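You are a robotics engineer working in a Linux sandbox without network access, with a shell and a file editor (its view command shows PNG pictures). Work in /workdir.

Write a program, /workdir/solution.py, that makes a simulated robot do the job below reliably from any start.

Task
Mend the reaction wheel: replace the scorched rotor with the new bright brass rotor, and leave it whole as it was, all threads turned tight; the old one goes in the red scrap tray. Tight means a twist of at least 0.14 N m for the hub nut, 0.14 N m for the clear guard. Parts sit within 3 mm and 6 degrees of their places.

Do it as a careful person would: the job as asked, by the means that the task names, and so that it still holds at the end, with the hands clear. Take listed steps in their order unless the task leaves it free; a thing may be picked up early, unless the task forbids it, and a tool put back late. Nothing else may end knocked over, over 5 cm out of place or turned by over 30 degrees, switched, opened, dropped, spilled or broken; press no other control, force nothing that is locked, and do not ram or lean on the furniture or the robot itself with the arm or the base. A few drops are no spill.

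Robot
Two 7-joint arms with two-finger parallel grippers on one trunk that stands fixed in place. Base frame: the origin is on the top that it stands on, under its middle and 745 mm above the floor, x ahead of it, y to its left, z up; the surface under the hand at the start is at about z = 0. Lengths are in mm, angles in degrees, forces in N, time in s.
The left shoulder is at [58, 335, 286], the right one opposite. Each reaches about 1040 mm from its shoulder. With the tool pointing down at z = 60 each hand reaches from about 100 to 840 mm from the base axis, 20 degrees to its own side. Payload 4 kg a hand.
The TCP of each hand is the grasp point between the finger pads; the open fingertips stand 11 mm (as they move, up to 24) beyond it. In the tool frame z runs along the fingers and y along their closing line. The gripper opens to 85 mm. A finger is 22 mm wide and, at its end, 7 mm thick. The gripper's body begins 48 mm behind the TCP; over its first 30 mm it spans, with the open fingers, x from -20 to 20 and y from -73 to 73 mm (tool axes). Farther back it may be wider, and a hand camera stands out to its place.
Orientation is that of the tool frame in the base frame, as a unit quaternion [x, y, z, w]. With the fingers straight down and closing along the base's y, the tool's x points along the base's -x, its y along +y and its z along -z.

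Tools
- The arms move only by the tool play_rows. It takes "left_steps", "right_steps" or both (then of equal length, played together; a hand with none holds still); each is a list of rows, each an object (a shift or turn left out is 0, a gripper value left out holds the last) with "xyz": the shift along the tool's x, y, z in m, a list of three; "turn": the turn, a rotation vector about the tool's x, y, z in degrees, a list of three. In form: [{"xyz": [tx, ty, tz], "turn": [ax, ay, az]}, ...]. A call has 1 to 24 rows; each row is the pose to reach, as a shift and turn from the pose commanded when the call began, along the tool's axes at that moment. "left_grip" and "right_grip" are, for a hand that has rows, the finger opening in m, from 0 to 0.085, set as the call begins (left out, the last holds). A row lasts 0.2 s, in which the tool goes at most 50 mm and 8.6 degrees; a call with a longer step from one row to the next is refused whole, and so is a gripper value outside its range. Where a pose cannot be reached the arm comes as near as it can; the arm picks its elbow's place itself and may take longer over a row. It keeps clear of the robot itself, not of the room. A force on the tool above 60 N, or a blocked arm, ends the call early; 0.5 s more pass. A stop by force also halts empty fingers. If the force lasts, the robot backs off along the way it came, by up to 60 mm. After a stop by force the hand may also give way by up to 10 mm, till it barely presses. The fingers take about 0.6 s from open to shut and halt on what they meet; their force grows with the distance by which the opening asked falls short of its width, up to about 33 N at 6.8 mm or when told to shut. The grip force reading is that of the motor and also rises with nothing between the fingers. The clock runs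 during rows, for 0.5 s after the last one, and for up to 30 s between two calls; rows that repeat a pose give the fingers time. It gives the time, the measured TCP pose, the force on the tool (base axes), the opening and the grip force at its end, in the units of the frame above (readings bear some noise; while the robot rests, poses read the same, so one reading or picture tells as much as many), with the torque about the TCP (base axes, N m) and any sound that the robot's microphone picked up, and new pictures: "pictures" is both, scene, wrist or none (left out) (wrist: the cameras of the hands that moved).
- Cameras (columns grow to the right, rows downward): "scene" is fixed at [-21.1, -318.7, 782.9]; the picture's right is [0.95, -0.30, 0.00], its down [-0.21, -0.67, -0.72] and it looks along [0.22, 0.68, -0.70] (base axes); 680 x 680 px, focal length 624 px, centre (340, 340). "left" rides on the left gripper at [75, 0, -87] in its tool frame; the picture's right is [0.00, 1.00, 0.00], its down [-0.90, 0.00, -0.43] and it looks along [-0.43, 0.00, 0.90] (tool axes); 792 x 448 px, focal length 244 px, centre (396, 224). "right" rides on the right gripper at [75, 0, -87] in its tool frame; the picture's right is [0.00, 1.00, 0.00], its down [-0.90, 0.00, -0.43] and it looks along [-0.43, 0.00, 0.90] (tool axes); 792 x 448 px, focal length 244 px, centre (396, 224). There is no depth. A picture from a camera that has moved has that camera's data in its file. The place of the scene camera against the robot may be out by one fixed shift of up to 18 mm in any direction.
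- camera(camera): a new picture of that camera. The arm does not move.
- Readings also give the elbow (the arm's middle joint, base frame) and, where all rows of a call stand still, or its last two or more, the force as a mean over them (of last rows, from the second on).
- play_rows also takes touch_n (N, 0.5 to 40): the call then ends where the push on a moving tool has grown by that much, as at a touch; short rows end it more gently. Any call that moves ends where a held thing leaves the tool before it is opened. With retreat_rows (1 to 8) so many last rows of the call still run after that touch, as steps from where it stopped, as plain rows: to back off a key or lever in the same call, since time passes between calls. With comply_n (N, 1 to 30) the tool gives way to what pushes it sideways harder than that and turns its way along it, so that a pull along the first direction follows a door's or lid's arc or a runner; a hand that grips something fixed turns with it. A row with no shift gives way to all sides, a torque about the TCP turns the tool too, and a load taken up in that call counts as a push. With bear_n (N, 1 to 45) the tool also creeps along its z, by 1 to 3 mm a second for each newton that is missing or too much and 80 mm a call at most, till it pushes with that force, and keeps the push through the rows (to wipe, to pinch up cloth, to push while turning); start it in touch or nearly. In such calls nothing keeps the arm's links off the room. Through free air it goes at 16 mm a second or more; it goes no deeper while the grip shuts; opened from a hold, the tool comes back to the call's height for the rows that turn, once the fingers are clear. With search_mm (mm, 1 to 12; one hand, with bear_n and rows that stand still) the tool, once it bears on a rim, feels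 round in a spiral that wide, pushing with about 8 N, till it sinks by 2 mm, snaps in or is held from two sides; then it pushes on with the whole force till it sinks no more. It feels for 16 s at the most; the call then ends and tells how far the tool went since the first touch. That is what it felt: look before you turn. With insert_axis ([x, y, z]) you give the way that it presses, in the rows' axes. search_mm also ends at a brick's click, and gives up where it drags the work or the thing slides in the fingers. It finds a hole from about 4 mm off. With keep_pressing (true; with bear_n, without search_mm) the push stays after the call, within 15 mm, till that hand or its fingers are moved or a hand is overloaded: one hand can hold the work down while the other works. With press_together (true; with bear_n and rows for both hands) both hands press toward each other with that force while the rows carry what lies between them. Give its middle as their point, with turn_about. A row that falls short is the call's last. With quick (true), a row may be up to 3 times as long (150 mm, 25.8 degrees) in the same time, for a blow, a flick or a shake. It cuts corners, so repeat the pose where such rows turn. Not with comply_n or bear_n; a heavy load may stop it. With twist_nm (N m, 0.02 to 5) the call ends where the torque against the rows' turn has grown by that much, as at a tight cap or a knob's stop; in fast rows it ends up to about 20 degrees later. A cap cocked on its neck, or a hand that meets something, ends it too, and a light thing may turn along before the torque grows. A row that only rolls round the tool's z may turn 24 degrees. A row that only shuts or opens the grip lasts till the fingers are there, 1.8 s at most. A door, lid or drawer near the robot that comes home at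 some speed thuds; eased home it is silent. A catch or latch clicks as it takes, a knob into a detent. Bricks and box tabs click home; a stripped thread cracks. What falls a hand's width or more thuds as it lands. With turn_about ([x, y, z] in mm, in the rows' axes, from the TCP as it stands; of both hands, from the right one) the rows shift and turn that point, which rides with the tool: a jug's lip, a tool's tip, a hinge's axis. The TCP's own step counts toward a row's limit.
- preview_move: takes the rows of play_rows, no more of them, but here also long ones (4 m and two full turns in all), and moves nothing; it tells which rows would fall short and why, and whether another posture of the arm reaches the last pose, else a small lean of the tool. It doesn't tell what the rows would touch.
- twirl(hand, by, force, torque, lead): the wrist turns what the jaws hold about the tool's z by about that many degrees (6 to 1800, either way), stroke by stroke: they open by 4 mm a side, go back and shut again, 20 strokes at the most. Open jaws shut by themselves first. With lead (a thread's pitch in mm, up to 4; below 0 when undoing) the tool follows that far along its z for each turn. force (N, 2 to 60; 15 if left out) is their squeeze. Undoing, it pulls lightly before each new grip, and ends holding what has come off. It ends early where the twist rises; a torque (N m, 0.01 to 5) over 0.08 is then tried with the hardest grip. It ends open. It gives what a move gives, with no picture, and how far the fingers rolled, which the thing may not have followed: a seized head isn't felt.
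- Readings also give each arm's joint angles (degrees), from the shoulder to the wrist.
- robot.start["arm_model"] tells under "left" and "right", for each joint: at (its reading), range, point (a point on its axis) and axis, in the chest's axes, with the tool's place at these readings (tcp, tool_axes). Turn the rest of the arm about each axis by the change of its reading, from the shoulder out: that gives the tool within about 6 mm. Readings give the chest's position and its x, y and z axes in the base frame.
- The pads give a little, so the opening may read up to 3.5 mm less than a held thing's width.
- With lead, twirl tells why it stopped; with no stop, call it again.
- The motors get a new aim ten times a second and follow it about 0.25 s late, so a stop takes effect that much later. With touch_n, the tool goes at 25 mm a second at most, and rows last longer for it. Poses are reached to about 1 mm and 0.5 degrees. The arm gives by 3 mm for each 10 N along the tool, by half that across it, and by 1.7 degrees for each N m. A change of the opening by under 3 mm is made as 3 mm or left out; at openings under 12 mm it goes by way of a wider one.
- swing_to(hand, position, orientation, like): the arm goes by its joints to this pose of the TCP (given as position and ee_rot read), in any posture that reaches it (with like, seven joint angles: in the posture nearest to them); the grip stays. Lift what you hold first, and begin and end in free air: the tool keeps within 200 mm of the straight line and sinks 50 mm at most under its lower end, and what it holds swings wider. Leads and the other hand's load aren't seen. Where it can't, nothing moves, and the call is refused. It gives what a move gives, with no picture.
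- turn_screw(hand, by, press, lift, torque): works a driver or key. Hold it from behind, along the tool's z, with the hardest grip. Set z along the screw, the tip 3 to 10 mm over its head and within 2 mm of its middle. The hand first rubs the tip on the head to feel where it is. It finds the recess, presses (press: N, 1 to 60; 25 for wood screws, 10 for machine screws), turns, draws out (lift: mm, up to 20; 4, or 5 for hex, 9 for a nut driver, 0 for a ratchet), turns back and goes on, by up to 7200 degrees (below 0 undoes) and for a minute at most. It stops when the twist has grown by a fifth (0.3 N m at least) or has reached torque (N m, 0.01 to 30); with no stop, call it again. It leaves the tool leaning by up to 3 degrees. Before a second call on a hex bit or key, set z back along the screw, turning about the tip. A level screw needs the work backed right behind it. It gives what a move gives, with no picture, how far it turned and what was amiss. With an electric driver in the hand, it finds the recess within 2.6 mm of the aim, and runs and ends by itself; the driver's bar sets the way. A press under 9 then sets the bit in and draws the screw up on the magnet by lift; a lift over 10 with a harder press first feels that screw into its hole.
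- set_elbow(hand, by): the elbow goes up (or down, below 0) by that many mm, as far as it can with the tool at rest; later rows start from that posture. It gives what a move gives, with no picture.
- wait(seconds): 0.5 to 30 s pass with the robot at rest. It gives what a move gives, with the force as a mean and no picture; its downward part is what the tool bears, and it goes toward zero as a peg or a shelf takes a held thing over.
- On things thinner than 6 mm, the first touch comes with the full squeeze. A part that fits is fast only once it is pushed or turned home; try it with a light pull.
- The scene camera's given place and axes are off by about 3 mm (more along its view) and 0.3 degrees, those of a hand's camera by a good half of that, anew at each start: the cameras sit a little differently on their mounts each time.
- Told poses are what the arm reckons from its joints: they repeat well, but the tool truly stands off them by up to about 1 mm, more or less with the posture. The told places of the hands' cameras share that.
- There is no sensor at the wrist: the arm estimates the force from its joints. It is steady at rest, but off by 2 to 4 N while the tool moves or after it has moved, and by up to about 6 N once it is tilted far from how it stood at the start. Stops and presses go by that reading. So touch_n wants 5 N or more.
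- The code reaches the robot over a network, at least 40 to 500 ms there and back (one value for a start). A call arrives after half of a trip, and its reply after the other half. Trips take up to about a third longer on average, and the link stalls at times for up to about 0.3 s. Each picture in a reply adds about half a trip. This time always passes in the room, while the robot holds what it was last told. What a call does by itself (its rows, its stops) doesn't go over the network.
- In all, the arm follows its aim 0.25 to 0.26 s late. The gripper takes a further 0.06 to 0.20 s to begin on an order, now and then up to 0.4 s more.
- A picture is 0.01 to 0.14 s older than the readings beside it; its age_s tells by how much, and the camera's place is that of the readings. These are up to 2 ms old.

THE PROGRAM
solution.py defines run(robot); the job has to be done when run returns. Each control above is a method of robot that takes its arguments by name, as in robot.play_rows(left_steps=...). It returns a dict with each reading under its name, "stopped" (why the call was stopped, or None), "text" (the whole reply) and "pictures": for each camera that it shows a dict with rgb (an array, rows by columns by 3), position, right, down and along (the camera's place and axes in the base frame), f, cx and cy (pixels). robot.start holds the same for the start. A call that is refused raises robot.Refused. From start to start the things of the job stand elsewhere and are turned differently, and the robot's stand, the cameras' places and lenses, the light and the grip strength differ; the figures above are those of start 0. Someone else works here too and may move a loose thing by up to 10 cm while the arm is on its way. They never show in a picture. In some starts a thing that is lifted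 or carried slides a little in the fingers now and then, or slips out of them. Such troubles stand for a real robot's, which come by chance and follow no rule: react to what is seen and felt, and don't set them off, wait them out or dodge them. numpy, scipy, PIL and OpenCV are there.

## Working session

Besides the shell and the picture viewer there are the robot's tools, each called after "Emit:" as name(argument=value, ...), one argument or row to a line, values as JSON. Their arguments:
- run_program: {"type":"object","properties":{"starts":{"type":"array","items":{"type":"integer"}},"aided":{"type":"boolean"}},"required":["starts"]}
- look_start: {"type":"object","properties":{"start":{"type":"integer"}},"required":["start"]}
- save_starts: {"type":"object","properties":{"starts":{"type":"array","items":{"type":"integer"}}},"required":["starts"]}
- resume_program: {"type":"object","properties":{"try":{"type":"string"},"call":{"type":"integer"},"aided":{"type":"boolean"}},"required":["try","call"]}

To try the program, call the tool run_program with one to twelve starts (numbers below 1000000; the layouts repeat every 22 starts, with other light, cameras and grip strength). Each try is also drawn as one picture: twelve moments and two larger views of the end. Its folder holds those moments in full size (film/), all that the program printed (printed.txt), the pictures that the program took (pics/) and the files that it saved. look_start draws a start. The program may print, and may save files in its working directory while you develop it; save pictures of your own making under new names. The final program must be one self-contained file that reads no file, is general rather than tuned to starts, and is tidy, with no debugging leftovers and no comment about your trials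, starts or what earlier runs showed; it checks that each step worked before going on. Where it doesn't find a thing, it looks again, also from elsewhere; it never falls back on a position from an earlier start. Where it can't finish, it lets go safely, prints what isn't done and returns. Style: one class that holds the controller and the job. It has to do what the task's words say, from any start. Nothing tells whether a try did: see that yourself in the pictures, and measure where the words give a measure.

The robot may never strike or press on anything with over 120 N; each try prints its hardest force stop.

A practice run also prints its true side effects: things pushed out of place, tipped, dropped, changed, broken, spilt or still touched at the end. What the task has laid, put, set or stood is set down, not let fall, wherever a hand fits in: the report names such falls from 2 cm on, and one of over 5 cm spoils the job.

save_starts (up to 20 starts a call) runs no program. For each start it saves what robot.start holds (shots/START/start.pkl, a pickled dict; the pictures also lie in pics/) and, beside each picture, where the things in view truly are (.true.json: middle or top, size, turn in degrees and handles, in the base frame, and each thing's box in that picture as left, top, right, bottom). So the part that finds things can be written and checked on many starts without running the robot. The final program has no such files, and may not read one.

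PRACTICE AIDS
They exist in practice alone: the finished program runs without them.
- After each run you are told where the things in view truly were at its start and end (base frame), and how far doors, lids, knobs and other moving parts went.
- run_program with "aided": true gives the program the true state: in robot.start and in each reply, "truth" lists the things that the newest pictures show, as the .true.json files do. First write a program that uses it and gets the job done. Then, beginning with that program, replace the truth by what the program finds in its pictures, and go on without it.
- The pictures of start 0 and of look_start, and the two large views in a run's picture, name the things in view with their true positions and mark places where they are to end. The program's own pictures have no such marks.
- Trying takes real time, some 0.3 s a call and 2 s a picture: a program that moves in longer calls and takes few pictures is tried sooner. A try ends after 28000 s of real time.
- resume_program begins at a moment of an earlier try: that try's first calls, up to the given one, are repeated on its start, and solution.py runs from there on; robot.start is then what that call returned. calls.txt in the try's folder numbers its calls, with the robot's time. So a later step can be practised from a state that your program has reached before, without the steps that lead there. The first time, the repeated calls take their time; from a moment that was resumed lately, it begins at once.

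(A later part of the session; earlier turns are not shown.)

```bash
cd /workdir; cat dev/p_3look* dev/p_5job*
```

```text
    # ---------------------------------------------------------------- looking around

    def overview(self):
        """Views of the whole table from both hands' cameras."""
        views = []
        for hand in (self.far, self.near):
            self.use(hand)
            if hand == self.near and self.wheel is None:
                views.append(self.snap())
            if self.travel(self.lookout(hand), opening=85):
                views.append(self.snap())
        self.rest()
        return views + [self.snap()]

    def survey(self):
        """Look over the table and find the things of the job."""
        for hand in (self.near, self.far):
            self.hand = hand
            self.shift(self.raised(HIGH - self.pose[hand].at[2]), 40)
        views = self.overview()
        others = self.other_lookouts()
        while not self.recognise(views, sure=bool(others)) and others:
            for hand, pose in others[:2]:
                self.use(hand)
                if self.travel(pose):
                    views.append(self.snap())
            others = others[2:]
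        for name, place in (("wheel", self.wheel), ("tray", self.tray), ("brass rotor", self.loose.get("brass rotor"))):
            if place is None:
                raise Trouble(f"the {name} is nowhere to be seen")
        self.table = self.table_map(views)

    def other_lookouts(self):
        """More poses from which to look over the table, as (hand, pose)."""
        side = np.sign(self.shoulder[self.near][1])
        return [(hand, Pose(np.array([x, y * side, HIGH]), heading * side, 0))
                for hand, x, y, heading in ((self.near, 270, 545, 45), (self.near, 330, 60, 0),
                                            (self.far, 330, -60, 0), (self.far, 230, -250, 50))]

    def recognise(self, views, sure):
        """Take from views of the whole table what they show. Returns whether that is everything."""
        least = 0.3 if sure else 0.12
        score, place = self.find_wheel(views, TABLE_MIDDLE, TABLE_REACH)
        self.wheel = place if score > least else None
        score, place = self.find_tray(views, TABLE_MIDDLE, TABLE_REACH)
        self.tray = place if score > least else None
        score, place = self.blobs(views, BLOBS["brass rotor"], TABLE_MIDDLE, TABLE_REACH)[0]
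        self.loose = {"brass rotor": np.r_[place, 0]} if score > least + 0.25 else {}
        if self.wheel is None:
            return False
        score, place = self.find_leaflet(views, self.wheel, 560)
        self.leaflet = place if score > 0.3 else None
        return bool(self.loose) and self.tray is not None and self.leaflet is not None

    def hovers(self, hand, point, pose, rises):
        """Clear poses that bring the camera over a point, so far higher than this pose, the straightest first."""
        backs = CAMERA_OFFSET * np.array((1, 1.4, 0.5) if self.held else (1, 0.5, 0))
        for rise, back in itertools.product(rises, backs):
            goal = Pose(np.array([*point[:2] - back * unit(pose.heading), pose.at[2] + rise]), pose.heading, pose.lean)
            polar = self.polar(hand, goal)
            gap, tilt = self.clearance(hand, polar, PARTS[self.held].width if self.held else 85, self.held)
            if gap[0] > (10 if back else 2) and abs(tilt[0]) < 12 and abs(polar[3]) < 160:
                yield goal

    def hover(self, point, pose, rises=(60, 100, 160)):
        """Bring the camera over a point. Returns whether there was a way."""
        return any(self.travel(goal, opening=None if self.held else 85) for goal in self.hovers(self.hand, point, pose, rises))

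    def take_stand(self):
        """Choose the hand and the range of headings for the work on the wheel, and bring the hand over it."""
        ranges = {hand: self.stroke_ranges(hand) for hand in HANDS}
        for hand in sorted((hand for hand in HANDS if ranges[hand]), key=lambda hand: -ranges[hand][0][0]):
            self.use(hand)
            for _, low, high in ranges[hand][:30]:
                above = Pose(np.array([*self.wheel[:2], OVER_WHEEL]), (low + high) / 2, 0)
                if self.travel(above, opening=85) and all(
                        self.reachable([self.polar(hand, pose) for pose in (above, above._replace(heading=end),
                                                                            self.wheel_pose("disc", 0, end))])
                        for end in (low, high)):
                    self.main, self.span = hand, (low, high)
                    return
        raise Trouble("no hand can work on the wheel")

    def calibrate(self):
        """Measure the wheel from three sides, and with it how the working hand's camera sits on its mount."""
        for _ in range(4):
            self.take_stand()
            views, old = [], self.wheel
            for heading in (np.mean(self.span), self.span[1], self.span[0]):
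                self.shift(self.pose[self.hand]._replace(heading=heading))
                views.append(self.snap())
            rough = next((place for place in (self.spot_wheel(view, old) for view in views) if place is not None), None)
            place = self.fit_wheel(views, rough, calibrate=True)
            if place is None:
                self.wheel = self.find_wheel(self.overview(), TABLE_MIDDLE, TABLE_REACH)[1]
            else:
                self.wheel = place
                self.planned = np.linalg.norm(place[:2] - old[:2]) < 15
                if self.planned:
                    return
        raise Trouble("the wheel can't be made out from near by")

    def see_wheel(self):
        """Measure the wheel anew from where the hand is. Returns whether its screws were seen."""
        view = self.snap()
        place = self.fit_wheel([view], self.wheel)
        if place is None:
            place = self.fit_wheel([view], self.spot_wheel(view, self.wheel))
        if place is not None:
            self.wheel = place
        return place is not None

    def sight_wheel(self, height, heading):
        """Go over the wheel and measure it. If it was moved, the work on it has to be planned anew."""
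        self.use(self.main)
        old = self.wheel
        if not self.travel(Pose(np.array([*old[:2], height]), heading, 0), opening=None if self.held else 85):
            self.planned = False
            raise Trouble("there is no clear way to the wheel")
        if not self.see_wheel() or np.linalg.norm(self.wheel[:2] - old[:2]) > 15:
            self.planned = False
            raise Trouble("the wheel isn't where it was")

    def see_part(self, name, middle, heights):
        """The foot of a part that lies at one of these heights, in a new view from here, or None."""
        view, blob, feet = self.snap(), BLOBS[name], []
        for height in heights:
            tint = "not red" if height == TRAY_FLOOR else blob.tint
            found = self.blobs([view], blob._replace(tint=tint, foot=blob.foot + height, top=blob.top + height), middle, 140, 3)
            feet += [np.r_[xy, height] for score, xy in found if score > 0.08 and self.support(xy) == height]
        others = [foot for other, foot in self.loose.items() if other != name]
        fits = [self.outline(view, rim, foot) for foot in feet for rim in RIMS[name]
                if all(np.linalg.norm(foot[:2] - other[:2]) > 15 for other in others)]
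        foot, share = max(fits, key=lambda fit: fit[1], default=(None, 0))
        return foot if share > 0.6 else None

    def sight_part(self, name, pose):
        """Look at a loose part from close above. Returns whether it lies where it was thought to."""
        old = self.loose[name]
        foot = self.see_part(name, old, [old[2]]) if self.hover(old, pose) else None
        if foot is None:
            self.seek(name)
            return False
        self.loose[name] = foot
        return np.linalg.norm(foot - old) < 12

    def look_down(self, point, turn):
        """Bring either hand's camera high over a point, turned so far from its arm's direction."""
        for hand in sorted(HANDS, key=lambda hand: hand != self.hand):
            pose = Pose(np.array([*point[:2], 0]), bearing(point[:2] - self.shoulder[hand][:2]) + turn, 0)
            if next(self.hovers(hand, point, pose, (150, 220)), None):
                self.use(hand)
                if self.hover(point, pose, (150, 220)):
                    return True
        return False

    def guesses(self, name):
        """Places at which a lost part may be: where it was last, then wherever the whole table shows its like."""
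        yield self.loose[name]
        yield from (xy for _, xy in self.blobs(self.overview(), BLOBS[name], TABLE_MIDDLE, TABLE_REACH, count=4))

    def seek(self, name):
        """Find a part that isn't where it was: it lies loose somewhere, or has gone onto the shaft."""
        heights = sorted({0, TRAY_FLOOR, PLATE_TOP, *(top for _, top in self.solids())})
        by_shaft = np.linalg.norm(self.loose[name][:2] - self.wheel[:2]) < 30
        for guess in self.guesses(name):
            for turn in (0, 70, -70):
                foot = self.see_part(name, guess, heights) if self.look_down(guess, turn) else None
                if foot is not None and not (PARTS[name].thread and np.linalg.norm(foot[:2] - self.wheel[:2]) < 4):
                    self.loose[name] = foot
                    return
                if (by_shaft or foot is not None) and self.feel_on_shaft(name):
                    return
                by_shaft = False
        raise Trouble(f"the {name} is nowhere to be seen")

    def sight_tray(self, pose):
        """Look at the tray from above. Returns whether it stands where it was thought to."""
        old = self.tray
        for rises in ((40 if self.held else 80, 110), (150, 200, 260)):
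            if self.hover(old, pose, rises):
                score, place = self.find_tray([self.snap()], old, 130)
                if score > 0.12:
                    self.tray = place
                    return np.linalg.norm(place[:2] - old[:2]) < 12 and abs(wrap(place[2] - old[2], 180)) < 8
        raise Trouble("the tray isn't where it was")

    # ---------------------------------------------------------------- the job

    def scrapped(self):
        return OLD in self.loose and self.loose[OLD][2] == TRAY_FLOOR

    def scrap(self):
        """Lay the old rotor in the middle of the tray."""
        for _ in range(5):
            foot = np.array([*self.tray[:2], TRAY_FLOOR])
            options = [(cost + 8 * ((hand, pose.lean) != (self.hand, self.pose[self.hand].lean)), hand, pose)
                       for hand in HANDS for cost, pose in self.grasps(hand, OLD, foot, spare=8)]
            if not options:
                raise Trouble("no hand can get into the tray")
            _, hand, pose = min(options, key=lambda option: option[0])
            if self.held and (hand, pose.lean) != (self.hand, self.pose[self.hand].lean):
                self.park((hand, pose.lean))
            if not self.held and not self.fetch(OLD, hand, pose.lean):
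                return
            if self.sight_tray(pose) and self.set_down(np.array([*self.tray[:2], TRAY_FLOOR]), pose.heading, pose.lean, 36, 8):
                self.sight_tray(pose)
                self.sight_part(OLD, pose)
                return
        raise Trouble(f"the {OLD} can't be laid in the tray")

    def left_to_do(self):
        """What isn't done yet, in the order of the work."""
        items = [] if self.scrapped() else [f"the {OLD} isn't in the tray"]
        for name in (NEW, "disc", "nut", "guard"):
            if name not in self.stack or OLD in self.stack:
                items.append(f"the {name} isn't mounted")
            elif PARTS[name].thread and name not in self.tight:
                items.append(f"the {name} isn't tight")
        return items

    def step(self):
        """Do the next step that the wheel's state calls for."""
        top = self.stack[-1] if self.stack else None
        if self.table is None:
            self.survey()
        elif not self.planned:
            self.calibrate()
        elif top == OLD:
            self.take_off(top)
            self.scrap()
        elif OLD in self.stack:
            self.take_off(top)
            self.park()
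        elif not self.scrapped():
            self.scrap()
        elif top in self.rise and top not in self.tight:
            self.take_mounted(top, self.span[1])
            self.tighten(top)
        else:
            self.mount_next()

    def mount_next(self):
        """Fetch the part that comes next on the wheel, and fit it."""
        name = (NEW, "disc", "nut", "guard")[len(self.stack)]
        if not self.fetch(name, self.main):
            return
        if PARTS[name].thread:
            self.start_thread(name)
            self.tighten(name)
        else:
            self.slide_on(name)

    def recover(self, trouble):
        """Get the hand free and clear after a step that went wrong."""
        name, at = self.held, self.pose[self.hand].at
        if isinstance(trouble, Dropped):
            self.held = None
            self.loose[name] = np.r_[at[:2], 0]
            self.shift(self.raised(40))
            self.seek(name)
        elif name:
            if np.linalg.norm(at[:2] - self.wheel[:2]) < 20:
                self.lift_off(name)
            self.park()
        else:
            self.shift(self.raised(max(OVER_WHEEL - at[2], 0)), 10)

    def leave(self):
        """Let a part that is still held down onto whatever is under it, and take the hand away."""
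        name, pose = self.held, self.pose[self.hand]
        if name:
            self.held = None
            self.lower(self.raised(self.grasp_pose(name, np.zeros(3), 0, pose.lean).at[2] - 5 - pose.at[2]))
            self.draw_back(name)
        try:
            self.rest()
        except (Trouble, self.robot.Refused) as trouble:
            print("Setback:", trouble)

    def mend(self):
        """Work till nothing is left to do, or the setbacks are too many."""
        trouble, setbacks = None, 0
        while (trouble or self.left_to_do()) and setbacks < 14:
            try:
                if trouble:
                    self.recover(trouble)
                else:
                    self.step()
                trouble = None
            except (Trouble, self.robot.Refused) as setback:
                print("Setback:", setback)
                trouble, setbacks = setback, setbacks + 1
        self.leave()
        print("Not done: " + "; ".join(self.left_to_do()) if self.left_to_do() else "The wheel is mended.")


def run(robot):
    Mender(robot).mend()
```

```bash
cd /workdir; cat dev/p_4skills*; cat dev/dbg.py; cat dev/data.py dev/vs.py dev/ed.py dev/f.sh dev/log.sh
```

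```text
    # ---------------------------------------------------------------- taking and setting down

    def lower(self, pose, force=6):
        """Go down to a pose by feel. Returns how far over it the hand touched something, or None if it didn't."""
        stop = self.shift(pose, 2.5, touch_n=force, free=False)
        return None if stop is None else self.pose[self.hand].at[2] - pose.at[2]

    def clasp(self, name):
        """Shut the fingers on a part, and check by their width that they have it."""
        self.idle_force = self.reading("wrist_force")[2]
        if not -4 < self.grip(0) - PARTS[name].width < 2:
            self.grip(PARTS[name].width + 14)
            raise Trouble(f"the fingers didn't get the {name}")

    def take(self, name, foot, heading, lean=0):
        """Come down on a part whose foot is at this place, and grip it."""
        part = PARTS[name]
        pose = self.grasp_pose(name, foot, heading, lean)
        above = self.raised(part.height - part.tip + 8, pose)
        if not self.travel(self.raised(15, above), then=pose, opening=part.width + 14):
            raise Trouble(f"there is no clear way to the {name}")
        self.settle(above)
        if (self.lower(pose, 8) or 0) > 2:
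            self.shift(self.raised(30))
            raise Trouble(f"the fingers came down on something at the {name}")
        self.settle(pose)
        self.clasp(name)

    def hold(self, name, foot):
        """Note that the fingers now carry a part that stood at this place."""
        pose = self.pose[self.hand]
        slip = self.grasp_pose(name, foot, pose.heading, pose.lean).at - self.measured(self.hand)[0]
        self.held, self.offset = name, float(slip[:2] @ unit(pose.heading))

    def draw_back(self, name, spare=14):
        """Open the fingers and draw them up clear of a part."""
        part, self.held = PARTS[name], None
        self.grip(part.width + spare)
        self.shift(self.raised(part.height - part.tip + 20), 10)

    def set_down(self, foot, heading, lean, rise=OVER_TABLE, spare=14):
        """Stand the held part on a level surface at this place. Returns whether the surface was found."""
        name = self.held
        pose = self.grasp_pose(name, foot, heading, lean)
        if not self.travel(self.raised(rise, pose), then=pose):
            return False
        self.settle(self.raised(20, pose))
        touch = self.lower(self.raised(-6, pose))
        if touch is None or touch > 6 + 10:
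            self.shift(self.raised(rise + 10, pose))
            return False
        self.loose[name] = foot + [*(self.measured(self.hand)[0] - pose.at)[:2], 0]
        self.draw_back(name, spare)
        return True

    def free_spots(self, name, users):
        """Bare places on the table at which each (hand, lean) can hold a part, as (foot, pose of the first)."""
        radius = PARTS[name].radius
        cells, room = (np.float64(field[::4, ::4]) for field in self.table)
        gaps = np.min([self.off_things(cells + [0, 0, 2], (name,)), self.off_robot(self.hand, cells + [0, 0, 2])], axis=0)
        gaps = np.min([gaps, room] + [np.linalg.norm(cells[..., :2] - xy, axis=-1) - 30 for xy in self.barred], axis=0)
        gaps, cells = gaps.ravel() - radius, cells.reshape(-1, 3)
        wanted = 85 if name == "guard" else 55
        costs = np.linalg.norm(cells[:, :2] - self.wheel[:2], axis=1) / 3 + np.clip(wanted - gaps, 0, None) * 2
        for hand, _ in users:
            reach = np.linalg.norm(cells[:, :2] - self.shoulder[hand][:2], axis=1)
            costs += np.clip(300 - reach, 0, None) + np.clip(reach - 600, 0, None)
        tried = []
        for k in np.argsort(costs):
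            if gaps[k] > 12 and len(tried) < 60 and all(np.linalg.norm(cells[k] - cell) > 25 for cell in tried):
                tried.append(cells[k])
                grasps = [self.grasps(hand, name, cells[k], (lean,)) for hand, lean in users]
                if all(found and found[0][0] - abs(found[0][1].lean) < 8 for found in grasps):
                    yield cells[k], grasps[0][0][1]

    def park(self, *takers):
        """Set the held part down on a bare spot from which each (hand, lean) can take it again."""
        name, lean = self.held, self.pose[self.hand].lean
        for foot, pose in itertools.islice(self.free_spots(name, [(self.hand, lean), *takers]), 6):
            if self.hover(foot, pose, (OVER_TABLE, 50, 90, 160)):
                cells = self.grid(foot, PARTS[name].radius + 10, 3)
                if self.vacant(self.snap(), cells) and self.set_down(foot, pose.heading, lean):
                    return
            self.barred.append(foot[:2])
        raise Trouble(f"there is no free spot for the {name}")

    def fetch(self, name, hand, lean=0):
        """Get a loose part into this hand at this lean; one that lies out of that reach is first moved.

        Returns False if the part turns out to be on the shaft.
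        """
        for _ in range(8):
            if name not in self.loose:
                return False
            options = [(cost + 100 * ((taker, pose.lean) != (hand, lean)) + 5 * (taker != hand), taker, pose)
                       for taker in HANDS for cost, pose in self.grasps(taker, name, self.loose[name])]
            if not options:
                raise Trouble(f"no hand can get at the {name}")
            _, taker, pose = min(options, key=lambda option: option[0])
            self.use(taker)
            if self.sight_part(name, pose):
                self.take(name, self.loose[name], pose.heading, pose.lean)
                self.hold(name, self.loose.pop(name))
                self.shift(self.raised(OVER_TABLE), 8)
                if (taker, pose.lean) == (hand, lean):
                    return True
                self.park((hand, lean))
        raise Trouble(f"the {name} can't be fetched")

    # ---------------------------------------------------------------- threads

    def regrip(self, name, heading, look=False):
        """Roll the open fingers to a heading, and grip a threaded part anew."""
        if look:
            self.see_wheel()
        self.settle(self.wheel_pose(name, self.rise[name], heading), roll_step=19)
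        self.clasp(name)

    def roll(self, name, by, press=0, **limits):
        """Turn the gripped part along its thread, undoing for a positive angle. Returns why it stopped, or None.

        The wheel stands loose on the table: the hand presses it down, by so many mm, to keep it from turning along.
        """
        part = PARTS[name]
        pose = self.pose[self.hand] = self.raised(-press)
        goal = self.raised(part.pitch * by / 360 + (0 if press else 0.4), pose._replace(heading=pose.heading + by))
        stop = self.shift(goal, roll_step=11 if abs(by) > 40 else abs(by) / 7, free=False, **limits)
        turned = by / 2 + wrap(self.pose[self.hand].heading - pose.heading - by / 2)
        self.rise[name] = float(np.clip(self.rise[name] + part.pitch * turned / 360, 0, part.thread))
        return stop

    def let_go(self, name):
        """Open the fingers. Returns the tightening twist that the part held against them."""
        twist = self.reading("wrist_torque")[2]
        self.grip(PARTS[name].width + 14)
        return twist - self.reading("wrist_torque")[2]

    def comes_along(self):
        """Pull lightly at what the fingers grip. Returns whether it follows without the wheel; if not, the hand goes back."""
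        pose = self.raised(self.reading("position")[2] - self.pose[self.hand].at[2])
        loads = []
        for by in (3, 6):
            self.shift(self.raised(by, pose), 2, free=False)
            loads.append(self.idle_force - self.reading("wrist_force")[2])
            if self.reading("position")[2] < pose.at[2] + by - 1.5 or np.mean(loads) > HEAVY:
                self.shift(pose, 2, free=False)
                return False
        return True

    def unscrew(self, name):
        """Undo the gripped part, stroke by stroke, till it is free in the fingers."""
        part, (low, high) = PARTS[name], self.span
        self.tight.discard(name)
        stiff = self.rise[name] < part.pitch
        for stroke in range(8 + int(360 * part.thread / part.pitch / (high - low))):
            if stroke:
                self.regrip(name, low, look=stroke % 3 == 1)
            before = self.rise[name]
            self.roll(name, *((38, PRESS) if stiff else (high - low, 0)))
            if self.rise[name] == part.thread and self.comes_along():
                return
            stiff = self.let_go(name) < -TIGHT / 1.5
            if stiff:
                self.rise[name] = before
        raise Trouble(f"the {name} doesn't come off")

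    def start_thread(self, name):
        """Set the held part on its thread."""
        self.bring_over_shaft(name, self.span[1])
        touch = self.lower(self.wheel_pose(name, PARTS[name].thread - 7, self.span[1]))
        if touch is None or touch > 7 + 10:
            raise Trouble(f"the {name} didn't meet its thread")
        self.mounted(name)

    def tighten(self, name):
        """Turn the gripped part home: in long strokes along its thread, then in short ones till it holds the twist."""
        part, (low, high) = PARTS[name], self.span
        if self.rise[name] == part.thread:
            self.roll(name, low - high, PRESS / 2)
            if self.comes_along():
                self.unmounted(name)
                raise Trouble(f"the {name} didn't catch its thread")
        self.let_go(name)
        for stroke in range(24 + int(360 * part.thread / part.pitch / (high - low))):
            by = np.clip((360 * self.rise[name] / part.pitch - 40) // 30 * 30, 23, high - low)
            heading = self.pose[self.hand].heading
            self.regrip(name, heading if heading - by - 6 > low else high, look=stroke % 3 == 0)
            if self.roll(name, -by, PRESS, twist_nm=TWIST_LIMIT):
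                self.roll(name, -6, PRESS)
            if self.let_go(name) > TIGHT:
                break
        else:
            raise Trouble(f"the {name} doesn't get tight")
        if self.rise[name] > 1.2 * part.pitch:
            self.take_off(name)
            raise Trouble(f"the {name} jammed on its thread")
        self.tight.add(name)
        self.rise[name] = 0.0
        self.draw_back(name)

    # ---------------------------------------------------------------- the shaft

    def mounted(self, name):
        """Note that a part is now on the wheel; a threaded one stands at the start of its thread."""
        self.held = None
        self.loose.pop(name, None)
        self.stack.append(name)
        if PARTS[name].thread:
            self.rise[name] = PARTS[name].thread

    def unmounted(self, name):
        """Note that the topmost part of the wheel is now free in the fingers."""
        self.stack.remove(name)
        self.hold(name, np.array([*self.wheel[:2], 0]))

    def take_mounted(self, name, heading):
        """Grip the topmost part of the wheel."""
        self.sight_wheel(OVER_WHEEL, heading)
        self.take(name, np.array([*self.wheel[:2], PARTS[name].seat + self.rise.get(name, 0)]), heading)

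    def feel_on_shaft(self, name):
        """Grip where a lost part would sit on the wheel. Returns whether it is there."""
        last = self.loose[name]
        self.mounted(name)
        try:
            self.take_mounted(name, np.mean(self.span))
        except Trouble:
            self.stack.remove(name)
            self.loose[name] = last
        self.draw_back(name)
        return name in self.stack

    def square_to_plate(self, heading):
        """The working heading near this one at which two of the plate's screws lie in front of the camera."""
        low, high = self.span
        heading = min(max(heading, low + 44), high - 44)
        return float(np.clip(heading + wrap(self.wheel[2] - heading, 90), low, high))

    def bring_over_shaft(self, name, heading):
        """Bring the held part onto the wheel's axis, a little over the start of its thread or the shaft's end."""
        part = PARTS[name]
        self.sight_wheel(self.wheel_pose(name, OVER_SHAFT - part.seat, heading).at[2], self.square_to_plate(heading))
        self.settle(self.wheel_pose(name, part.thread + 13 if part.thread else OVER_SHAFT - part.seat, heading), 10)

    def feel_for_hole(self):
        """Bear on the shaft's end and feel round till the held part slips over it."""
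        at, turn = self.aim[self.hand]
        self.play(np.array([at, at]), Rotation.concatenate([turn, turn]), free=False, bear_n=10, search_mm=3)
        self.aim[self.hand] = self.measured(self.hand)
        self.resync()

    def slide_on(self, name):
        """Put the held part on the shaft, and let it down to its seat."""
        heading = self.square_to_plate(np.mean(self.span))
        self.bring_over_shaft(name, heading)
        seated = self.wheel_pose(name, 0, heading)
        self.lower(self.raised(-7, seated))
        if self.reading("position")[2] > seated.at[2] + 10:
            self.feel_for_hole()
        if not -6 < self.reading("position")[2] - seated.at[2] < 10:
            raise Trouble(f"the {name} doesn't go on the shaft")
        self.mounted(name)
        self.draw_back(name)

    def lift_off(self, name):
        """Draw the held part up till it is clear of the shaft."""
        rise = self.wheel_pose(name, OVER_SHAFT - PARTS[name].seat, 0).at[2] - self.pose[self.hand].at[2]
        self.shift(self.raised(max(rise, 0)), max(rise / 12, 2.5), free=False)

    def take_off(self, name):
        """Take the topmost part off the wheel."""
        self.take_mounted(name, self.span[0] if PARTS[name].thread else np.mean(self.span))
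        if PARTS[name].thread:
            self.unscrew(name)
        self.unmounted(name)
        self.lift_off(name)


import time, pickle, traceback
np.set_printoptions(precision=1, suppress=True, linewidth=200)
ALIAS = {'wheel motor base': 'wheel', 'bright brass rotor': 'brass rotor', 'encoder disc': 'disc', 'hub nut': 'nut', 'clear guard': 'guard', 'scrap': 'tray', 'scorched rotor': 'scorched rotor'}
class Dbg(Mender):
    t0 = time.time(); T = {}; n = 0
    def log(self, *a):
        with open('log.txt', 'a') as f: print(f"[{time.time()-self.t0:.0f}r t={self.now['time']}]", *a, file=f)
    def say(self, *a):
        print(f"[t={self.now['time']:.0f}]", *a, flush=True); self.log('##', *a)
    def state(self):
        return (f"{self.hand[0]} p={np.array(self.reading('position'))} h={bearing(self.measured(self.hand)[1].apply([1,0,0])):.0f} F={np.array(self.reading('wrist_force'))} "
                f"Tz={self.reading('wrist_torque')[2]} w={self.reading('gripper_width')} el={np.array(self.reading('elbow')).astype(int)}")
    def snap(self):
        r = self.robot.camera(camera=self.hand); Dbg.n += 1
        for t in r.get('truth', []):
            if t['name'] in ALIAS: self.T[ALIAS[t['name']]] = t
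        st = dict(now={k: v for k, v in self.now.items() if k not in ('pictures', 'truth')}, held=self.held, hand=self.hand, mount=dict(self.mount), wheel=self.wheel, loose=dict(self.loose), tray=self.tray, truth=r.get('truth'))
        p = dict(r['pictures'][self.hand]); p['rgb'] = cv2.imencode('.png', p['rgb'])[1]
        pickle.dump({'pic': p, 'st': st}, open(f'v{Dbg.n:03d}.pkl', 'wb'))
        self.log('snap', Dbg.n, ' | '.join(f"{ALIAS[t['name']]} {t['centre']} y{t.get('yaw')}" for t in r.get('truth', []) if t['name'] in ALIAS and 'centre' in t))
        return self.view(self.hand, r['pictures'][self.hand])
    def play(self, places, turns, **k):
        try: stop = super().play(places, turns, **k)
        except Dropped: self.log('   DROP', self.state(), self.now['text'][-300:]); raise
        snd = [l for l in self.now['text'].split('\n') if not l.startswith(('time', 'left', 'right', 'chest', 'stopped in', 'stops so far'))and l]
        self.log('   play', len(places), {a: b for a, b in k.items() if b is not None and a != 'free'} or '', self.state(), (stop or '')[:110], snd or '')
        return stop
    def reachable(self, way):
        ok = super().reachable(way)
        if not ok: self.log('not reachable', way[-1])
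        return ok
def wrapped(name, loud):
    def f(self, *a, **k):
        short = lambda v: v if isinstance(v, (str, bool, type(None))) else (np.round(v, 2 if np.size(v) == 1 else 1) if isinstance(v, (float, np.ndarray)) and np.size(v) < 7 else (f'({v.at},{v.heading:.0f},{v.lean})' if isinstance(v, Pose) else (tuple(map(short, v)) if isinstance(v, tuple) and not isinstance(v, View) else (v if isinstance(v, int) else '.'))))
        (self.say if loud else self.log)('>', name, *map(short, a))
        r = getattr(Mender, name)(self, *a, **k)
        if r is not None: self.log('<', name, short(r))
        if name in ('see_wheel', 'calibrate'): self.log('  wheel', self.wheel, 'mount', self.mount[self.hand].round(2).tolist(), 'span', self.span)
        if name == 'let_go': self.log('  rise', {k: round(v * 360 / PARTS[k].pitch) for k, v in self.rise.items()})
        if name == 'survey': self.log('  found', self.wheel, self.tray, self.loose, self.leaflet)
        return r
    return f
for name in 'take_off scrap start_thread slide_on seek recover feel_for_hole'.split(): setattr(Dbg, name, wrapped(name, False))
for name in 'survey calibrate see_wheel see_part sight_part sight_tray hover fetch park take set_down lower comes_along let_go roll vacant outline tighten feel_on_shaft find_tray'.split(): setattr(Dbg, name, wrapped(name, False))

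def run(robot):
    d = Dbg(robot)
    try: d.mend()
    except Exception as e: d.say('FAILED', traceback.format_exc()[-700:])
    d.say('end')
from common import *
import glob,os
np.set_printoptions(precision=2,suppress=True,linewidth=220)
RUNS=sorted(glob.glob('/workdir/runs/01[45]_start*'),key=lambda d:int(d.split('start')[-1])%22)
LEAF={2:(-242,-310,75),13:(-213,-208,99)}
def get(d):
    n=int(d.split('start')[-1]);P={os.path.basename(f)[:-4]:pickle.load(open(f,'rb')) for f in glob.glob(d+'/*.pkl')}
    T=truth(n%22)
    leaf=LEAF.get(n%22) or ((*T['leaflet']['centre'][:2],T['leaflet']['yaw']) if 'leaflet' in T else None)
    if leaf:
        a=np.radians(leaf[2]+90);leaf=np.array([leaf[0]-96*np.cos(a),leaf[1]-96*np.sin(a),leaf[2]])
    return n,P,dict(wheel=np.array([*T['wheel motor base']['centre'][:2],T['wheel motor base']['yaw']]),tray=np.array([*T['scrap']['top'][:2],T['scrap']['yaw']]),brass=np.array(T['bright brass rotor']['centre'][:2]),leaf=leaf)
exec(''.join(open(f).read() for f in sorted(glob.glob('/workdir/dev/p_*.py'))))
class R: pass
def mender(n):
    r=R();r.start=load(n%22);return Mender(r)
def fake(m,h,p,w=85):
    s=m.robot.start;q=s['pictures'][h];A=lambda p:np.stack([p[k] for k in('right','down','along')],1)
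    R0=Rot.from_quat(s[h+'_ee_rot']).as_matrix();off=R0.T@(q['position']-s[h+'_position']);Rm=A(p)@A(q).T@R0
    Rm=Rot.from_matrix(Rm);m.now=dict(m.now,**{h+'_position':p['position']-Rm.apply(off),h+'_ee_rot':Rm.as_quat(),h+'_gripper_width':w});m.hand=h
    return m.view(h,p)
def view(m,P,k): return fake(m,P[k]['cam'],P[k]['pic'])
from data import *
def loadv(path):
    d=pickle.load(open(path,'rb'));p=d['pic'];p['rgb']=cv2.imdecode(p['rgb'],1);st=d['st']
    n=int(path.split('start')[-1].split('/')[0]);m=mender(n)
    m.now=st['now'];m.held=st['held'];m.hand=st['hand'];m.mount=st['mount'];m.wheel=st['wheel'];m.loose=st['loose'];m.tray=st['tray']
    T={t['name']:t for t in st['truth'] or []}
    return m,m.view(m.hand,p),p,T
if __name__=='__main__':
    import sys
    ims=[]
    for a in sys.argv[2:]:
        r,k=a.split(':');m,v,p,T=loadv(f'/workdir/runs/{r}/v{int(k):03d}.pkl')
        im=p['rgb'][:,:,::-1].copy();im[np.isnan(v.logs[...,0])]//=2;cv2.putText(im,a,(5,440),0,.6,(0,255,255),2);ims.append(im)
    c=int(sys.argv[1])
    while len(ims)%c: ims.append(ims[0]*0)
    out=np.vstack([np.hstack(ims[k:k+c]) for k in range(0,len(ims),c)])
    if out.shape[1]>2000: out=cv2.resize(out,None,fx=2000/out.shape[1],fy=2000/out.shape[1],interpolation=cv2.INTER_AREA)
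    cv2.imwrite('/workdir/tmp/s.png',out)
H,M,V,L,K,J,D=('/workdir/dev/'+f for f in 'p_0head.py p_1motion.py p_2vision.py p_3look.py p_4skills.py p_5job.py dbg.py'.split())
def sub(f, a, b):
    s=open(f).read()
    if s.count(a)!=1: print('!!! FAILED sub', f, repr(a[:80]), s.count(a)); return
    open(f,'w').write(s.replace(a,b))
def cut(f, start, end, new):
    s=open(f).read()
    try: i=s.index(start); j=s.index(end, i) if end else len(s)
    except ValueError: print('!!! FAILED cut', f, start); return
    open(f,'w').write(s[:i]+new+s[j:])
# f.sh run from to
sh /workdir/dev/log.sh $1 400 | grep -v -E "^ " | sed -e 's/ el=\[[^]]*\]//' -e 's/ mount.*//' -e 's/the force on the tool changed.*/touch/' -e 's/np.float64//g' -e 's/{opening: \([0-9]*\)}/o\1/' -e 's/ play / /' | awk -v a=$2 -v b=$3 '$1>=a && $1<=b' | grep -v -E "> (roll|lower|see_wheel|vacant|outline)|< (see_wheel True|hover True|vacant)" | cut -c1-${4:-130}
# log.sh run_start  [sed range]
sed -e 's/\.0\b//g' -e 's/^\[[0-9]*r t=\([0-9]*\)[^]]*\]/\1/' -e 's/\[ */[/g' -e 's/  */ /g' -e 's/\. / /g' -e 's/\.\]/]/g' -e 's/stopped in row \([0-9]*\) ([a-z]* hand): /STOP\1 /' -e 's/; the comm.*//' -e "s/'//g" /workdir/runs/$1/log.txt | cut -c1-${2:-170}
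```

```bash
cd /workdir; ls runs | tail -8; sh dev/log.sh 018_start2 150 | grep -v -E " play | rise |outline|see_wheel|wheel \[|roll|let_go|lower|comes_along" | head -90
```

```text
017_start2
017_start5
018_start0
018_start1
018_start10
018_start2
018_start3
018_start5
0 > survey
27 > find_tray  (100, 0) 680
27 < find_tray (np.float64(1.19), array([210.1, -476.4, 67.7]))
27 found [52 -176.5 2.4] [210.1 -476.4 67.7] {brass rotor: array([172., -224., 0])} [-146.2 -335.5 75.2]
27 > calibrate
48 > take_off guard
50 > take guard [52.6 -179.4 12 ] -230.92
190 > park
190 > hover [184 3.5 0 ] ([184.2 2.9 94.7],-69,0) (24, 50, 90, 160)
196 < hover True
196 > vacant  .
196 < vacant .
196 > set_down [184 3.5 0 ] -69.23 0
206 < set_down True
206 > take_off nut
212 > take nut [52.4 -180 59 ] -230.92
472 > park
472 > hover [200 -108.5 0 ] ([200.2 -109.1 25.4],-72,0) (24, 50, 90, 160)
478 < hover True
478 > vacant  .
478 < vacant .
478 > set_down [200 -108.5 0 ] -72.31 0
489 < set_down True
489 > take_off disc
493 > take disc [52.3 -180.5 46 ] -185.92
505 > park
505 > hover [248 -156.5 0 ] ([247.9 -156.3 27.9],-69,0) (24, 50, 90, 160)
511 < hover True
511 > vacant  .
511 < vacant .
511 > set_down [248 -156.5 0 ] -68.89 0
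521 < set_down True
521 > take_off scorched rotor
527 > take scorched rotor [52.2 -180.4 30 ] -185.92
541 > scrap
541 > park (right, -10)
541 > hover [248 -76.5 0 ] ([247.3 -76.3 21.6],-15,0) (24, 50, 90, 160)
550 < hover True
550 > vacant  .
550 < vacant .
550 > hover [-280 131.5 0 ] ([-279.4 131.9 21.6],-150,0) (24, 50, 90, 160)
563 < hover True
563 > vacant  .
563 < vacant .
563 > set_down [-280 131.5 0 ] -149.7 0
575 < set_down True
575 > fetch scorched rotor right -10
584 > sight_part scorched rotor ([-282.8 131.5 23.2],186,-10)
584 > hover [-280.4 131.7 0 ] ([-282.8 131.5 23.2],186,-10)
584 < hover False
584 > seek scorched rotor
584 > hover [-280.4 131.7 0 ] ([-280.4 131.7 0 ],-150,0) (150, 220)
593 < hover True
593 > see_part scorched rotor [-280.4 131.7 0 ] .
593 < see_part [-279.7 131.5 0 ]
593 < sight_part False
601 > sight_part scorched rotor ([-282 130.9 23.2],196,-10)
601 > hover [-279.7 131.5 0 ] ([-282 130.9 23.2],196,-10)
601 < hover False
601 > seek scorched rotor
601 > hover [-279.7 131.5 0 ] ([-279.7 131.5 0 ],-150,0) (150, 220)
609 < hover True
609 > see_part scorched rotor [-279.7 131.5 0 ] .
609 < see_part [-279.6 131.3 0 ]
609 < sight_part False
617 > sight_part scorched rotor ([-281.9 130.7 23.2],196,-10)
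617 > hover [-279.6 131.3 0 ] ([-281.9 130.7 23.2],196,-10)
617 < hover False
617 > seek scorched rotor
617 > hover [-279.6 131.3 0 ] ([-279.6 131.3 0 ],-150,0) (150, 220)
626 < hover True
626 > see_part scorched rotor [-279.6 131.3 0 ] .
626 < see_part [-279.4 131.7 0 ]
626 < sight_part False
634 > sight_part scorched rotor ([-281.7 131 23.2],196,-10)
634 > hover [-279.4 131.7 0 ] ([-281.7 131 23.2],196,-10)
634 < hover False
634 > seek scorched rotor
634 > hover [-279.4 131.7 0 ] ([-279.4 131.7 0 ],-150,0) (150, 220)
642 < hover True
642 > see_part scorched rotor [-279.4 131.7 0 ] .
642 < see_part [-279.6 131.4 0 ]
642 < sight_part False
651 > sight_part scorched rotor ([-281.9 130.7 23.2],196,-10)
651 > hover [-279.6 131.4 0 ] ([-281.9 130.7 23.2],196,-10)
651 < hover False
651 > seek scorched rotor
651 > hover [-279.6 131.4 0 ] ([-279.6 131.4 0 ],-150,0) (150, 220)
659 < hover True
659 > see_part scorched rotor [-279.6 131.4 0 ] .
```

```bash
cd /workdir; for s in 5 1 10 3; do echo "== $s"; sh dev/log.sh 018_start$s 150 | grep -E "let_go [-0-9]|rise \{|> tighten|> take_off" | awk '{printf "%s ", $0; if (/rise/) print ""}' | sed -e 's/[0-9]* > let_go [a-z]*//g' | awk '/tighten/{f=1} f' | cut -c1-110 | awk '{print}' | grep -E "tighten|let_go 0\.[1-9]" ; done
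```

```text
== 5
343 > take_off disc 374 > take_off scorched rotor 594 > tighten nut 601 < let_go -0.07 601 rise {nut: 2010, gu
750 < let_go 0.17 750 rise {nut: 14, guard: 1080} 
759 < let_go 0.51 759 rise {nut: 0, guard: 1080} 
808 > tighten guard 816 < let_go -0.02 816 rise {nut: 0, guard: 930} 
895 < let_go 0.17 895 rise {nut: 0, guard: 14} 
905 < let_go 0.74 905 rise {nut: 0, guard: 0} 
== 1
362 > take_off disc 395 > take_off scorched rotor 740 > tighten nut 748 < let_go -0.08 748 rise {nut: 2010, gu
920 < let_go 0.17 920 rise {nut: 0, guard: 1080} 
931 < let_go 0.32 931 rise {nut: 0, guard: 1080} 
958 > tighten guard 966 < let_go 0.04 966 rise {nut: 0, guard: 930} 
1052 < let_go 0.15 1052 rise {nut: 0, guard: 14} 
1063 < let_go 0.76 1063 rise {nut: 0, guard: 0} 
== 10
350 > take_off disc 376 > take_off scorched rotor 583 > tighten nut 590 < let_go 0.03 590 rise {nut: 2010, gua
751 < let_go 0.19 751 rise {nut: 0, guard: 1080} 
775 > tighten guard 782 < let_go -0.01 782 rise {nut: 0, guard: 930} 
860 < let_go 0.15 860 rise {nut: 0, guard: 14} 
871 < let_go 0.64 871 rise {nut: 0, guard: 0} 
== 3
379 > take_off disc 407 > take_off scorched rotor 752 > tighten nut 759 < let_go -0.03 759 rise {nut: 2010, gu
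928 < let_go 0.11 928 rise {nut: 0, guard: 1080} 
935 < let_go 0.22 935 rise {nut: 0, guard: 1080} 
965 > tighten guard 973 < let_go 0.05 973 rise {nut: 0, guard: 930} 
1068 < let_go 0.54 1068 rise {nut: 0, guard: 0} 
```

```bash
cd /workdir; sh dev/f.sh 018_start10 725 752 140; echo; sh dev/f.sh 018_start10 845 872 140; echo; sh dev/f.sh 018_start3 915 936 140; echo;  sh dev/f.sh 018_start3 1050 1069 140
```

```text
725 10 r p=[-8 -592.8 84.4] h=-24 F=[-1.5 0.4 -1.1] Tz=0.02 w=37.3 
726 2 o0 r p=[-7.7 -592.5 84.4] h=-24 F=[-0.9 1.7 0.7] Tz=0.02 w=23.7 
729 10 {twist_nm: 0.38} r p=[-7.5 -592.6 84.1] h=-46 F=[1.7 2.8 10.7] Tz=-0.04 w=23.7 
729 > let_go nut
730 2 o37 r p=[-7.5 -592.5 84.1] h=-46 F=[-1 -0.8 0.4] Tz=-0.08 w=37.5 
730 < let_go 0.04
730 rise {nut: 37, guard: 1080}
731 1 r p=[-7.5 -592.5 84.1] h=-46 F=[-1.1 -0.7 0.3] Tz=-0.08 w=37.5 
732 2 o0 r p=[-7.8 -592.8 84.2] h=-46 F=[-0.9 -0.3 0.8] Tz=-0.01 w=23.7 
735 10 {twist_nm: 0.38} r p=[-7.8 -592.8 84.1] h=-69 F=[-1 0.4 8.3] Tz=0.02 w=23.7 
735 > let_go nut
736 2 o37 r p=[-7.8 -592.8 84 ] h=-69 F=[-1.1 -1.7 -1.1] Tz=0 w=37.3 
736 < let_go 0.02
736 rise {nut: 14, guard: 1080}
736 snap 44 wheel [-8, -593, 34] y102 | brass rotor [-8, -593, 38] y14 | disc [-8, -593, 52] y125 | nut [-8, -593, 65] y-103 | guard [115, -
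736 wheel [-8.4 -593.8 12.4]
737 1 r p=[-8.5 -593.7 84.1] h=-69 F=[-0.7 -1.2 -0.8] Tz=0.04 w=37.3 
738 2 o0 r p=[-8.3 -593.5 85.2] h=-69 F=[1 0.6 2.2] Tz=0.08 w=23.7 
741 10 {twist_nm: 0.38} r p=[-8.5 -594.2 84.2] h=-92 F=[-0.5 0.6 8.7] Tz=0.01 w=22.3 
741 > let_go nut
743 2 o37 r p=[-8.5 -594.2 84.2] h=-92 F=[-0.9 -1.2 -0.1] Tz=-0.07 w=37.3 
743 < let_go 0.08
743 rise {nut: 0, guard: 1080}
744 1 r p=[-8.4 -594.2 84.1] h=-93 F=[-1.2 -1.4 -0.1] Tz=-0.05 w=37.3 
745 2 o0 r p=[-8.5 -594.2 84.2] h=-93 F=[-1 -1.2 0 ] Tz=-0.05 w=22.1 
747 10 {twist_nm: 0.38} r p=[-8.7 -594.3 84.1] h=-107 F=[0.4 -0.8 -0.1] Tz=-0.15 w=22.1 STOP7 the torque grew by the amount asked
747 < roll STOP7 the torque grew by the amount asked
750 10 r p=[-8.8 -594.2 84 ] h=-112 F=[-0.2 0.1 9.3] Tz=0.17 w=22.3 
750 > let_go nut
751 2 o37 r p=[-8.8 -594.2 84 ] h=-112 F=[-0.5 -1.4 -0.1] Tz=-0.02 w=37.3 
751 < let_go 0.19
751 rise {nut: 0, guard: 1080}
752 2 o37 r p=[-8.8 -594.3 84 ] h=-112 F=[-0.5 -1.4 -0.1] Tz=-0.02 w=37.3 

845 1 r p=[-8.7 -595.4 107 ] h=-144 F=[-0.4 -0.9 -0.6] Tz=-0.13 w=48.3 
846 2 o0 r p=[-8.8 -595.1 107 ] h=-144 F=[-1.7 0.2 -0.2] Tz=-0.05 w=33.1 
849 10 {twist_nm: 0.38} r p=[-8.9 -595 106.9] h=-167 F=[-1.6 4.5 8.7] Tz=0.06 w=33.1 
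849 > let_go guard
851 2 o48 r p=[-9 -595 106.9] h=-167 F=[-0.6 -0.6 -1.1] Tz=0.01 w=48.3 
851 < let_go 0.05
851 rise {nut: 0, guard: 37}
853 10 r p=[-9 -596.2 106.4] h=-23 F=[-0.7 -2.1 -1.7] Tz=-0.14 w=48.3 
855 2 o0 r p=[-8.5 -595.2 106.9] h=-23 F=[-1.2 1.6 -1.3] Tz=-0.11 w=34 
858 10 {twist_nm: 0.38} r p=[-8.5 -595.2 106.7] h=-46 F=[0.7 2 9.7] Tz=0.12 w=34 
858 > let_go guard
860 2 o48 r p=[-8.5 -595.1 106.7] h=-46 F=[-1.3 -1.6 -0.2] Tz=-0.03 w=48.1 
860 < let_go 0.15
860 rise {nut: 0, guard: 14}
860 1 r p=[-9.5 -595.9 106.8] h=-47 F=[-0.6 -1.9 0.1] Tz=0 w=48.1 
861 1 r p=[-8.2 -596.8 106.5] h=-47 F=[-0.6 -1.1 -0.3] Tz=0.02 w=48.1 
862 1 r p=[-8.5 -595 106.6] h=-47 F=[-0.6 -1.6 0 ] Tz=0.12 w=48.1 
863 2 o0 r p=[-8.7 -595 106.8] h=-47 F=[-0.2 -1.2 0.1] Tz=0.06 w=34 
866 10 {twist_nm: 0.38} r p=[-8.2 -595.8 106.2] h=-68 F=[-0.5 -1 -0.3] Tz=-0.03 w=33.6 STOP10 the torque grew by the amount asked
866 < roll STOP10 the torque grew by the amount asked
869 10 r p=[-7.9 -596.3 106.1] h=-73 F=[-0.6 0.3 8.4] Tz=0.7 w=33.6 
869 > let_go guard
871 2 o48 r p=[-7.8 -596.3 106 ] h=-73 F=[-0.4 -0.9 -0.7] Tz=0.06 w=48.3 
871 < let_go 0.64
871 rise {nut: 0, guard: 0}
872 2 o48 r p=[-7.9 -596.3 106.1] h=-72 F=[-0.5 -1.2 -0.6] Tz=0.06 w=48.3 

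916 10 {twist_nm: 0.38} r p=[239.1 325.9 84 ] h=108 F=[0.7 3.3 3.8] Tz=0.03 w=23.9 
916 > let_go nut
917 2 o37 r p=[238.7 325.1 82 ] h=108 F=[1.1 1 0.5] Tz=0.01 w=36.9 
917 < let_go 0.02
917 rise {nut: 14, guard: 1080}
917 snap 49 wheel [241, 324, 34] y-173 | brass rotor [240, 324, 38] y142 | disc [240, 324, 52] y-151 | nut [241, 324, 65] y-33 | guard [-52,
917 wheel [238.8 323.9 7.7]
918 1 r p=[239.4 323.8 84.5] h=108 F=[0.1 1.6 1.1] Tz=-0.11 w=36.9 
919 1 r p=[239.3 323.9 84.4] h=108 F=[0 1.7 1.1] Tz=-0.11 w=36.9 
921 2 o0 r p=[239.6 323.8 84.2] h=108 F=[1.9 1 0.4] Tz=0.02 w=23.9 
924 10 {twist_nm: 0.38} r p=[239.4 323.8 84.1] h=91 F=[1.9 0.9 0.5] Tz=-0.06 w=23.9 STOP8 the torque grew by the amount asked
924 < roll STOP8 the torque grew by the amount asked
927 10 r p=[239.3 324.4 83.9] h=86 F=[0.6 2.5 4.6] Tz=0.12 w=23.9 
927 > let_go nut
928 2 o37 r p=[239.6 323.9 80.7] h=85 F=[0.8 1.5 1.4] Tz=0.01 w=36.9 
928 < let_go 0.11
928 rise {nut: 0, guard: 1080}
929 1 r p=[238.8 324.1 84.7] h=85 F=[1.3 0.9 1.6] Tz=-0.09 w=36.9 
930 2 o0 r p=[239.2 324 85 ] h=85 F=[1.8 0.7 1.8] Tz=0.03 w=23.9 
933 10 {twist_nm: 0.38} r p=[239.3 324.2 84.2] h=63 F=[1.7 2.1 4.4] Tz=0.26 w=22.1 
933 > let_go nut
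935 2 o37 r p=[239.3 324 84.2] h=63 F=[0.8 1.4 0.2] Tz=0.04 w=37.2 
935 < let_go 0.22
935 rise {nut: 0, guard: 1080}
936 2 o37 r p=[239.3 324 84.3] h=63 F=[0.8 1.4 0.2] Tz=0.04 w=37.2 

1051 2 o48 r p=[237.4 324.1 106.9] h=11 F=[0.2 1.4 1.7] Tz=0 w=48.1 
1051 < let_go 0.04
1051 rise {nut: 0, guard: 37}
1054 10 r p=[236.9 324.2 107 ] h=154 F=[-0.1 1.7 1.4] Tz=-0.03 w=48.1 
1055 2 o0 r p=[237.2 324.8 107.3] h=154 F=[0.8 4.2 1.3] Tz=-0.02 w=33.5 
1058 10 {twist_nm: 0.38} r p=[237.5 325.2 107.2] h=131 F=[1.3 3.3 4.6] Tz=0.03 w=33.5 
1058 > let_go guard
1059 2 o48 r p=[237.3 324.3 104.2] h=131 F=[-0.6 0.8 2.2] Tz=0.09 w=48.9 
1059 < let_go -0.06
1059 rise {nut: 0, guard: 14}
1060 1 r p=[237.2 324.3 106.6] h=131 F=[-0.2 1 2 ] Tz=-0.07 w=48.9 
1061 2 o0 r p=[237.6 324.5 106.8] h=131 F=[0.4 0.9 2.7] Tz=0.06 w=33.5 
1064 10 {twist_nm: 0.38} r p=[237.3 324.1 106.6] h=116 F=[0 1.2 1.8] Tz=-0.12 w=33.5 STOP7 the torque grew by the amount asked
1064 < roll STOP7 the torque grew by the amount asked
1067 10 r p=[237.1 324.9 106.5] h=112 F=[0.6 1.6 5.9] Tz=0.56 w=33.3 
1067 > let_go guard
1068 2 o48 r p=[237.1 324.9 106.4] h=112 F=[1 0.5 1.7] Tz=0.02 w=48.4 
1068 < let_go 0.54
1068 rise {nut: 0, guard: 0}
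1069 2 o48 r p=[237.1 325 106.5] h=112 F=[1 0.6 1.7] Tz=0.02 w=48.4 
```

```bash
cd /workdir; ls runs/018_start10; cat runs/018_start10/printed.txt | tail -5; ls runs/018_start10/film | head -3; for f in runs/018_start10/*.txt runs/018_start10/*.json; do echo $f; wc -c $f; done
```

```text
calls.txt
film
film.png
log.txt
pics
printed.txt
solution.py
v001.pkl
v002.pkl
v003.pkl
v004.pkl
v005.pkl
v006.pkl
v007.pkl
v008.pkl
v009.pkl
v010.pkl
v011.pkl
v012.pkl
v013.pkl
v014.pkl
v015.pkl
v016.pkl
v017.pkl
v018.pkl
v019.pkl
v020.pkl
v021.pkl
v022.pkl
v023.pkl
v024.pkl
v025.pkl
v026.pkl
v027.pkl
v028.pkl
v029.pkl
v030.pkl
v031.pkl
v032.pkl
v033.pkl
v034.pkl
v035.pkl
v036.pkl
v037.pkl
v038.pkl
v039.pkl
v040.pkl
v041.pkl
v042.pkl
v043.pkl
v044.pkl
v045.pkl
v046.pkl
v047.pkl
v048.pkl
v049.pkl
The wheel is mended.
[t=876] end
00_0s.png
01_44s.png
02_71s.png
runs/018_start10/calls.txt
10673 runs/018_start10/calls.txt
runs/018_start10/log.txt
84321 runs/018_start10/log.txt
runs/018_start10/printed.txt
33 runs/018_start10/printed.txt
runs/018_start10/*.jsonwc: 'runs/018_start10/*.json': No such file or directory
```

```bash
cd /workdir; nproc; free -g | head -2; cat dev/common.py | head -40; sed -n 128,140p dev/p_1motion.py; sh dev/log.sh 018_start0 150 | grep -v -E " play | rise |outline|see_wheel|wheel \[|roll|let_go|lower|comes_along" | sed -n 28,60p
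```

```text
2
               total        used        free      shared  buff/cache   available
Mem:               3           0           3           0           0           3
import pickle, json, numpy as np, cv2
from scipy.spatial.transform import Rotation as Rot
def load(i):
    return pickle.load(open(f'/workdir/shots/{i}/start.pkl','rb'))
def truth(i):
    d={}
    for c in ['scene','left','right']:
        for t in json.load(open(f'/workdir/shots/{i}/pics/000_{c}.true.json'))['things']: d.setdefault(t['name'],t)
    return d
def project(p,P):
    d=np.asarray(P,float)-p['position']
    z=d@p['along']
    return np.stack([p['cx']+p['f']*(d@p['right'])/z,p['cy']+p['f']*(d@p['down'])/z],-1)
def ray(p,u,v):
    return np.asarray(p['along'])+np.asarray(p['right'])*(u-p['cx'])/p['f']+np.asarray(p['down'])*(v-p['cy'])/p['f']
def loadpic(path):
    p={k:(np.array(v) if isinstance(v,list) else v) for k,v in json.load(open(path[:-4]+'.json')).items()}
    p['rgb']=cv2.imread(path)[:,:,::-1].copy()
    return p

    @staticmethod
    def off_line(points, one, other):
        line = np.subtract(other, one)
        share = np.clip((points - one) @ line / (line @ line), 0, 1)
        return np.linalg.norm(points - one - share[..., None] * line, axis=-1)

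    def off_robot(self, hand, points):
        """The distance from points to the mast and to the other arm at rest."""
        x, y, z = np.moveaxis(points, -1, 0)
        other = HANDS[hand == "left"]
        shoulder = self.shoulder[other]
        elbow = self.elbows(other, self.rest_pose(other).at[None] + [0, 0, HAND])[0]
402 < hover True
402 > vacant  .
402 < vacant .
402 > set_down [224 212.6 0 ] 73.2 0
411 < set_down True
411 > take_off disc
414 > take disc [185.9 357.1 46 ] 29.63
424 > park
424 > hover [240 132.6 0 ] ([240 132.5 27.9],69,0) (24, 50, 90, 160)
428 < hover True
428 > vacant  .
428 < vacant .
428 > set_down [240 132.6 0 ] 68.76 0
438 < set_down True
438 > take_off scorched rotor
440 > take scorched rotor [186 356.6 30 ] 29.63
451 > scrap
451 > sight_tray ([77 195.5 25.6],-52,0)
451 > hover [76.9 195.6 14.7] ([77 195.5 25.6],-52,0) (40, 110)
451 < hover False
451 > hover [76.9 195.6 14.7] ([77 195.5 25.6],-52,0) (150, 200, 260)
451 < hover False
451 > recover .
451 > park
451 > hover [192 -59.4 0 ] ([192 -59.3 21.6],64,0) (24, 50, 90, 160)
459 < hover True
459 > vacant  .
459 < vacant .
459 > set_down [192 -59.4 0 ] 64.03 0
468 < set_down True
468 > scrap
468 > fetch scorched rotor right 0
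468 > sight_part scorched rotor ([192.4 -58.7 21.6],64,0)
```

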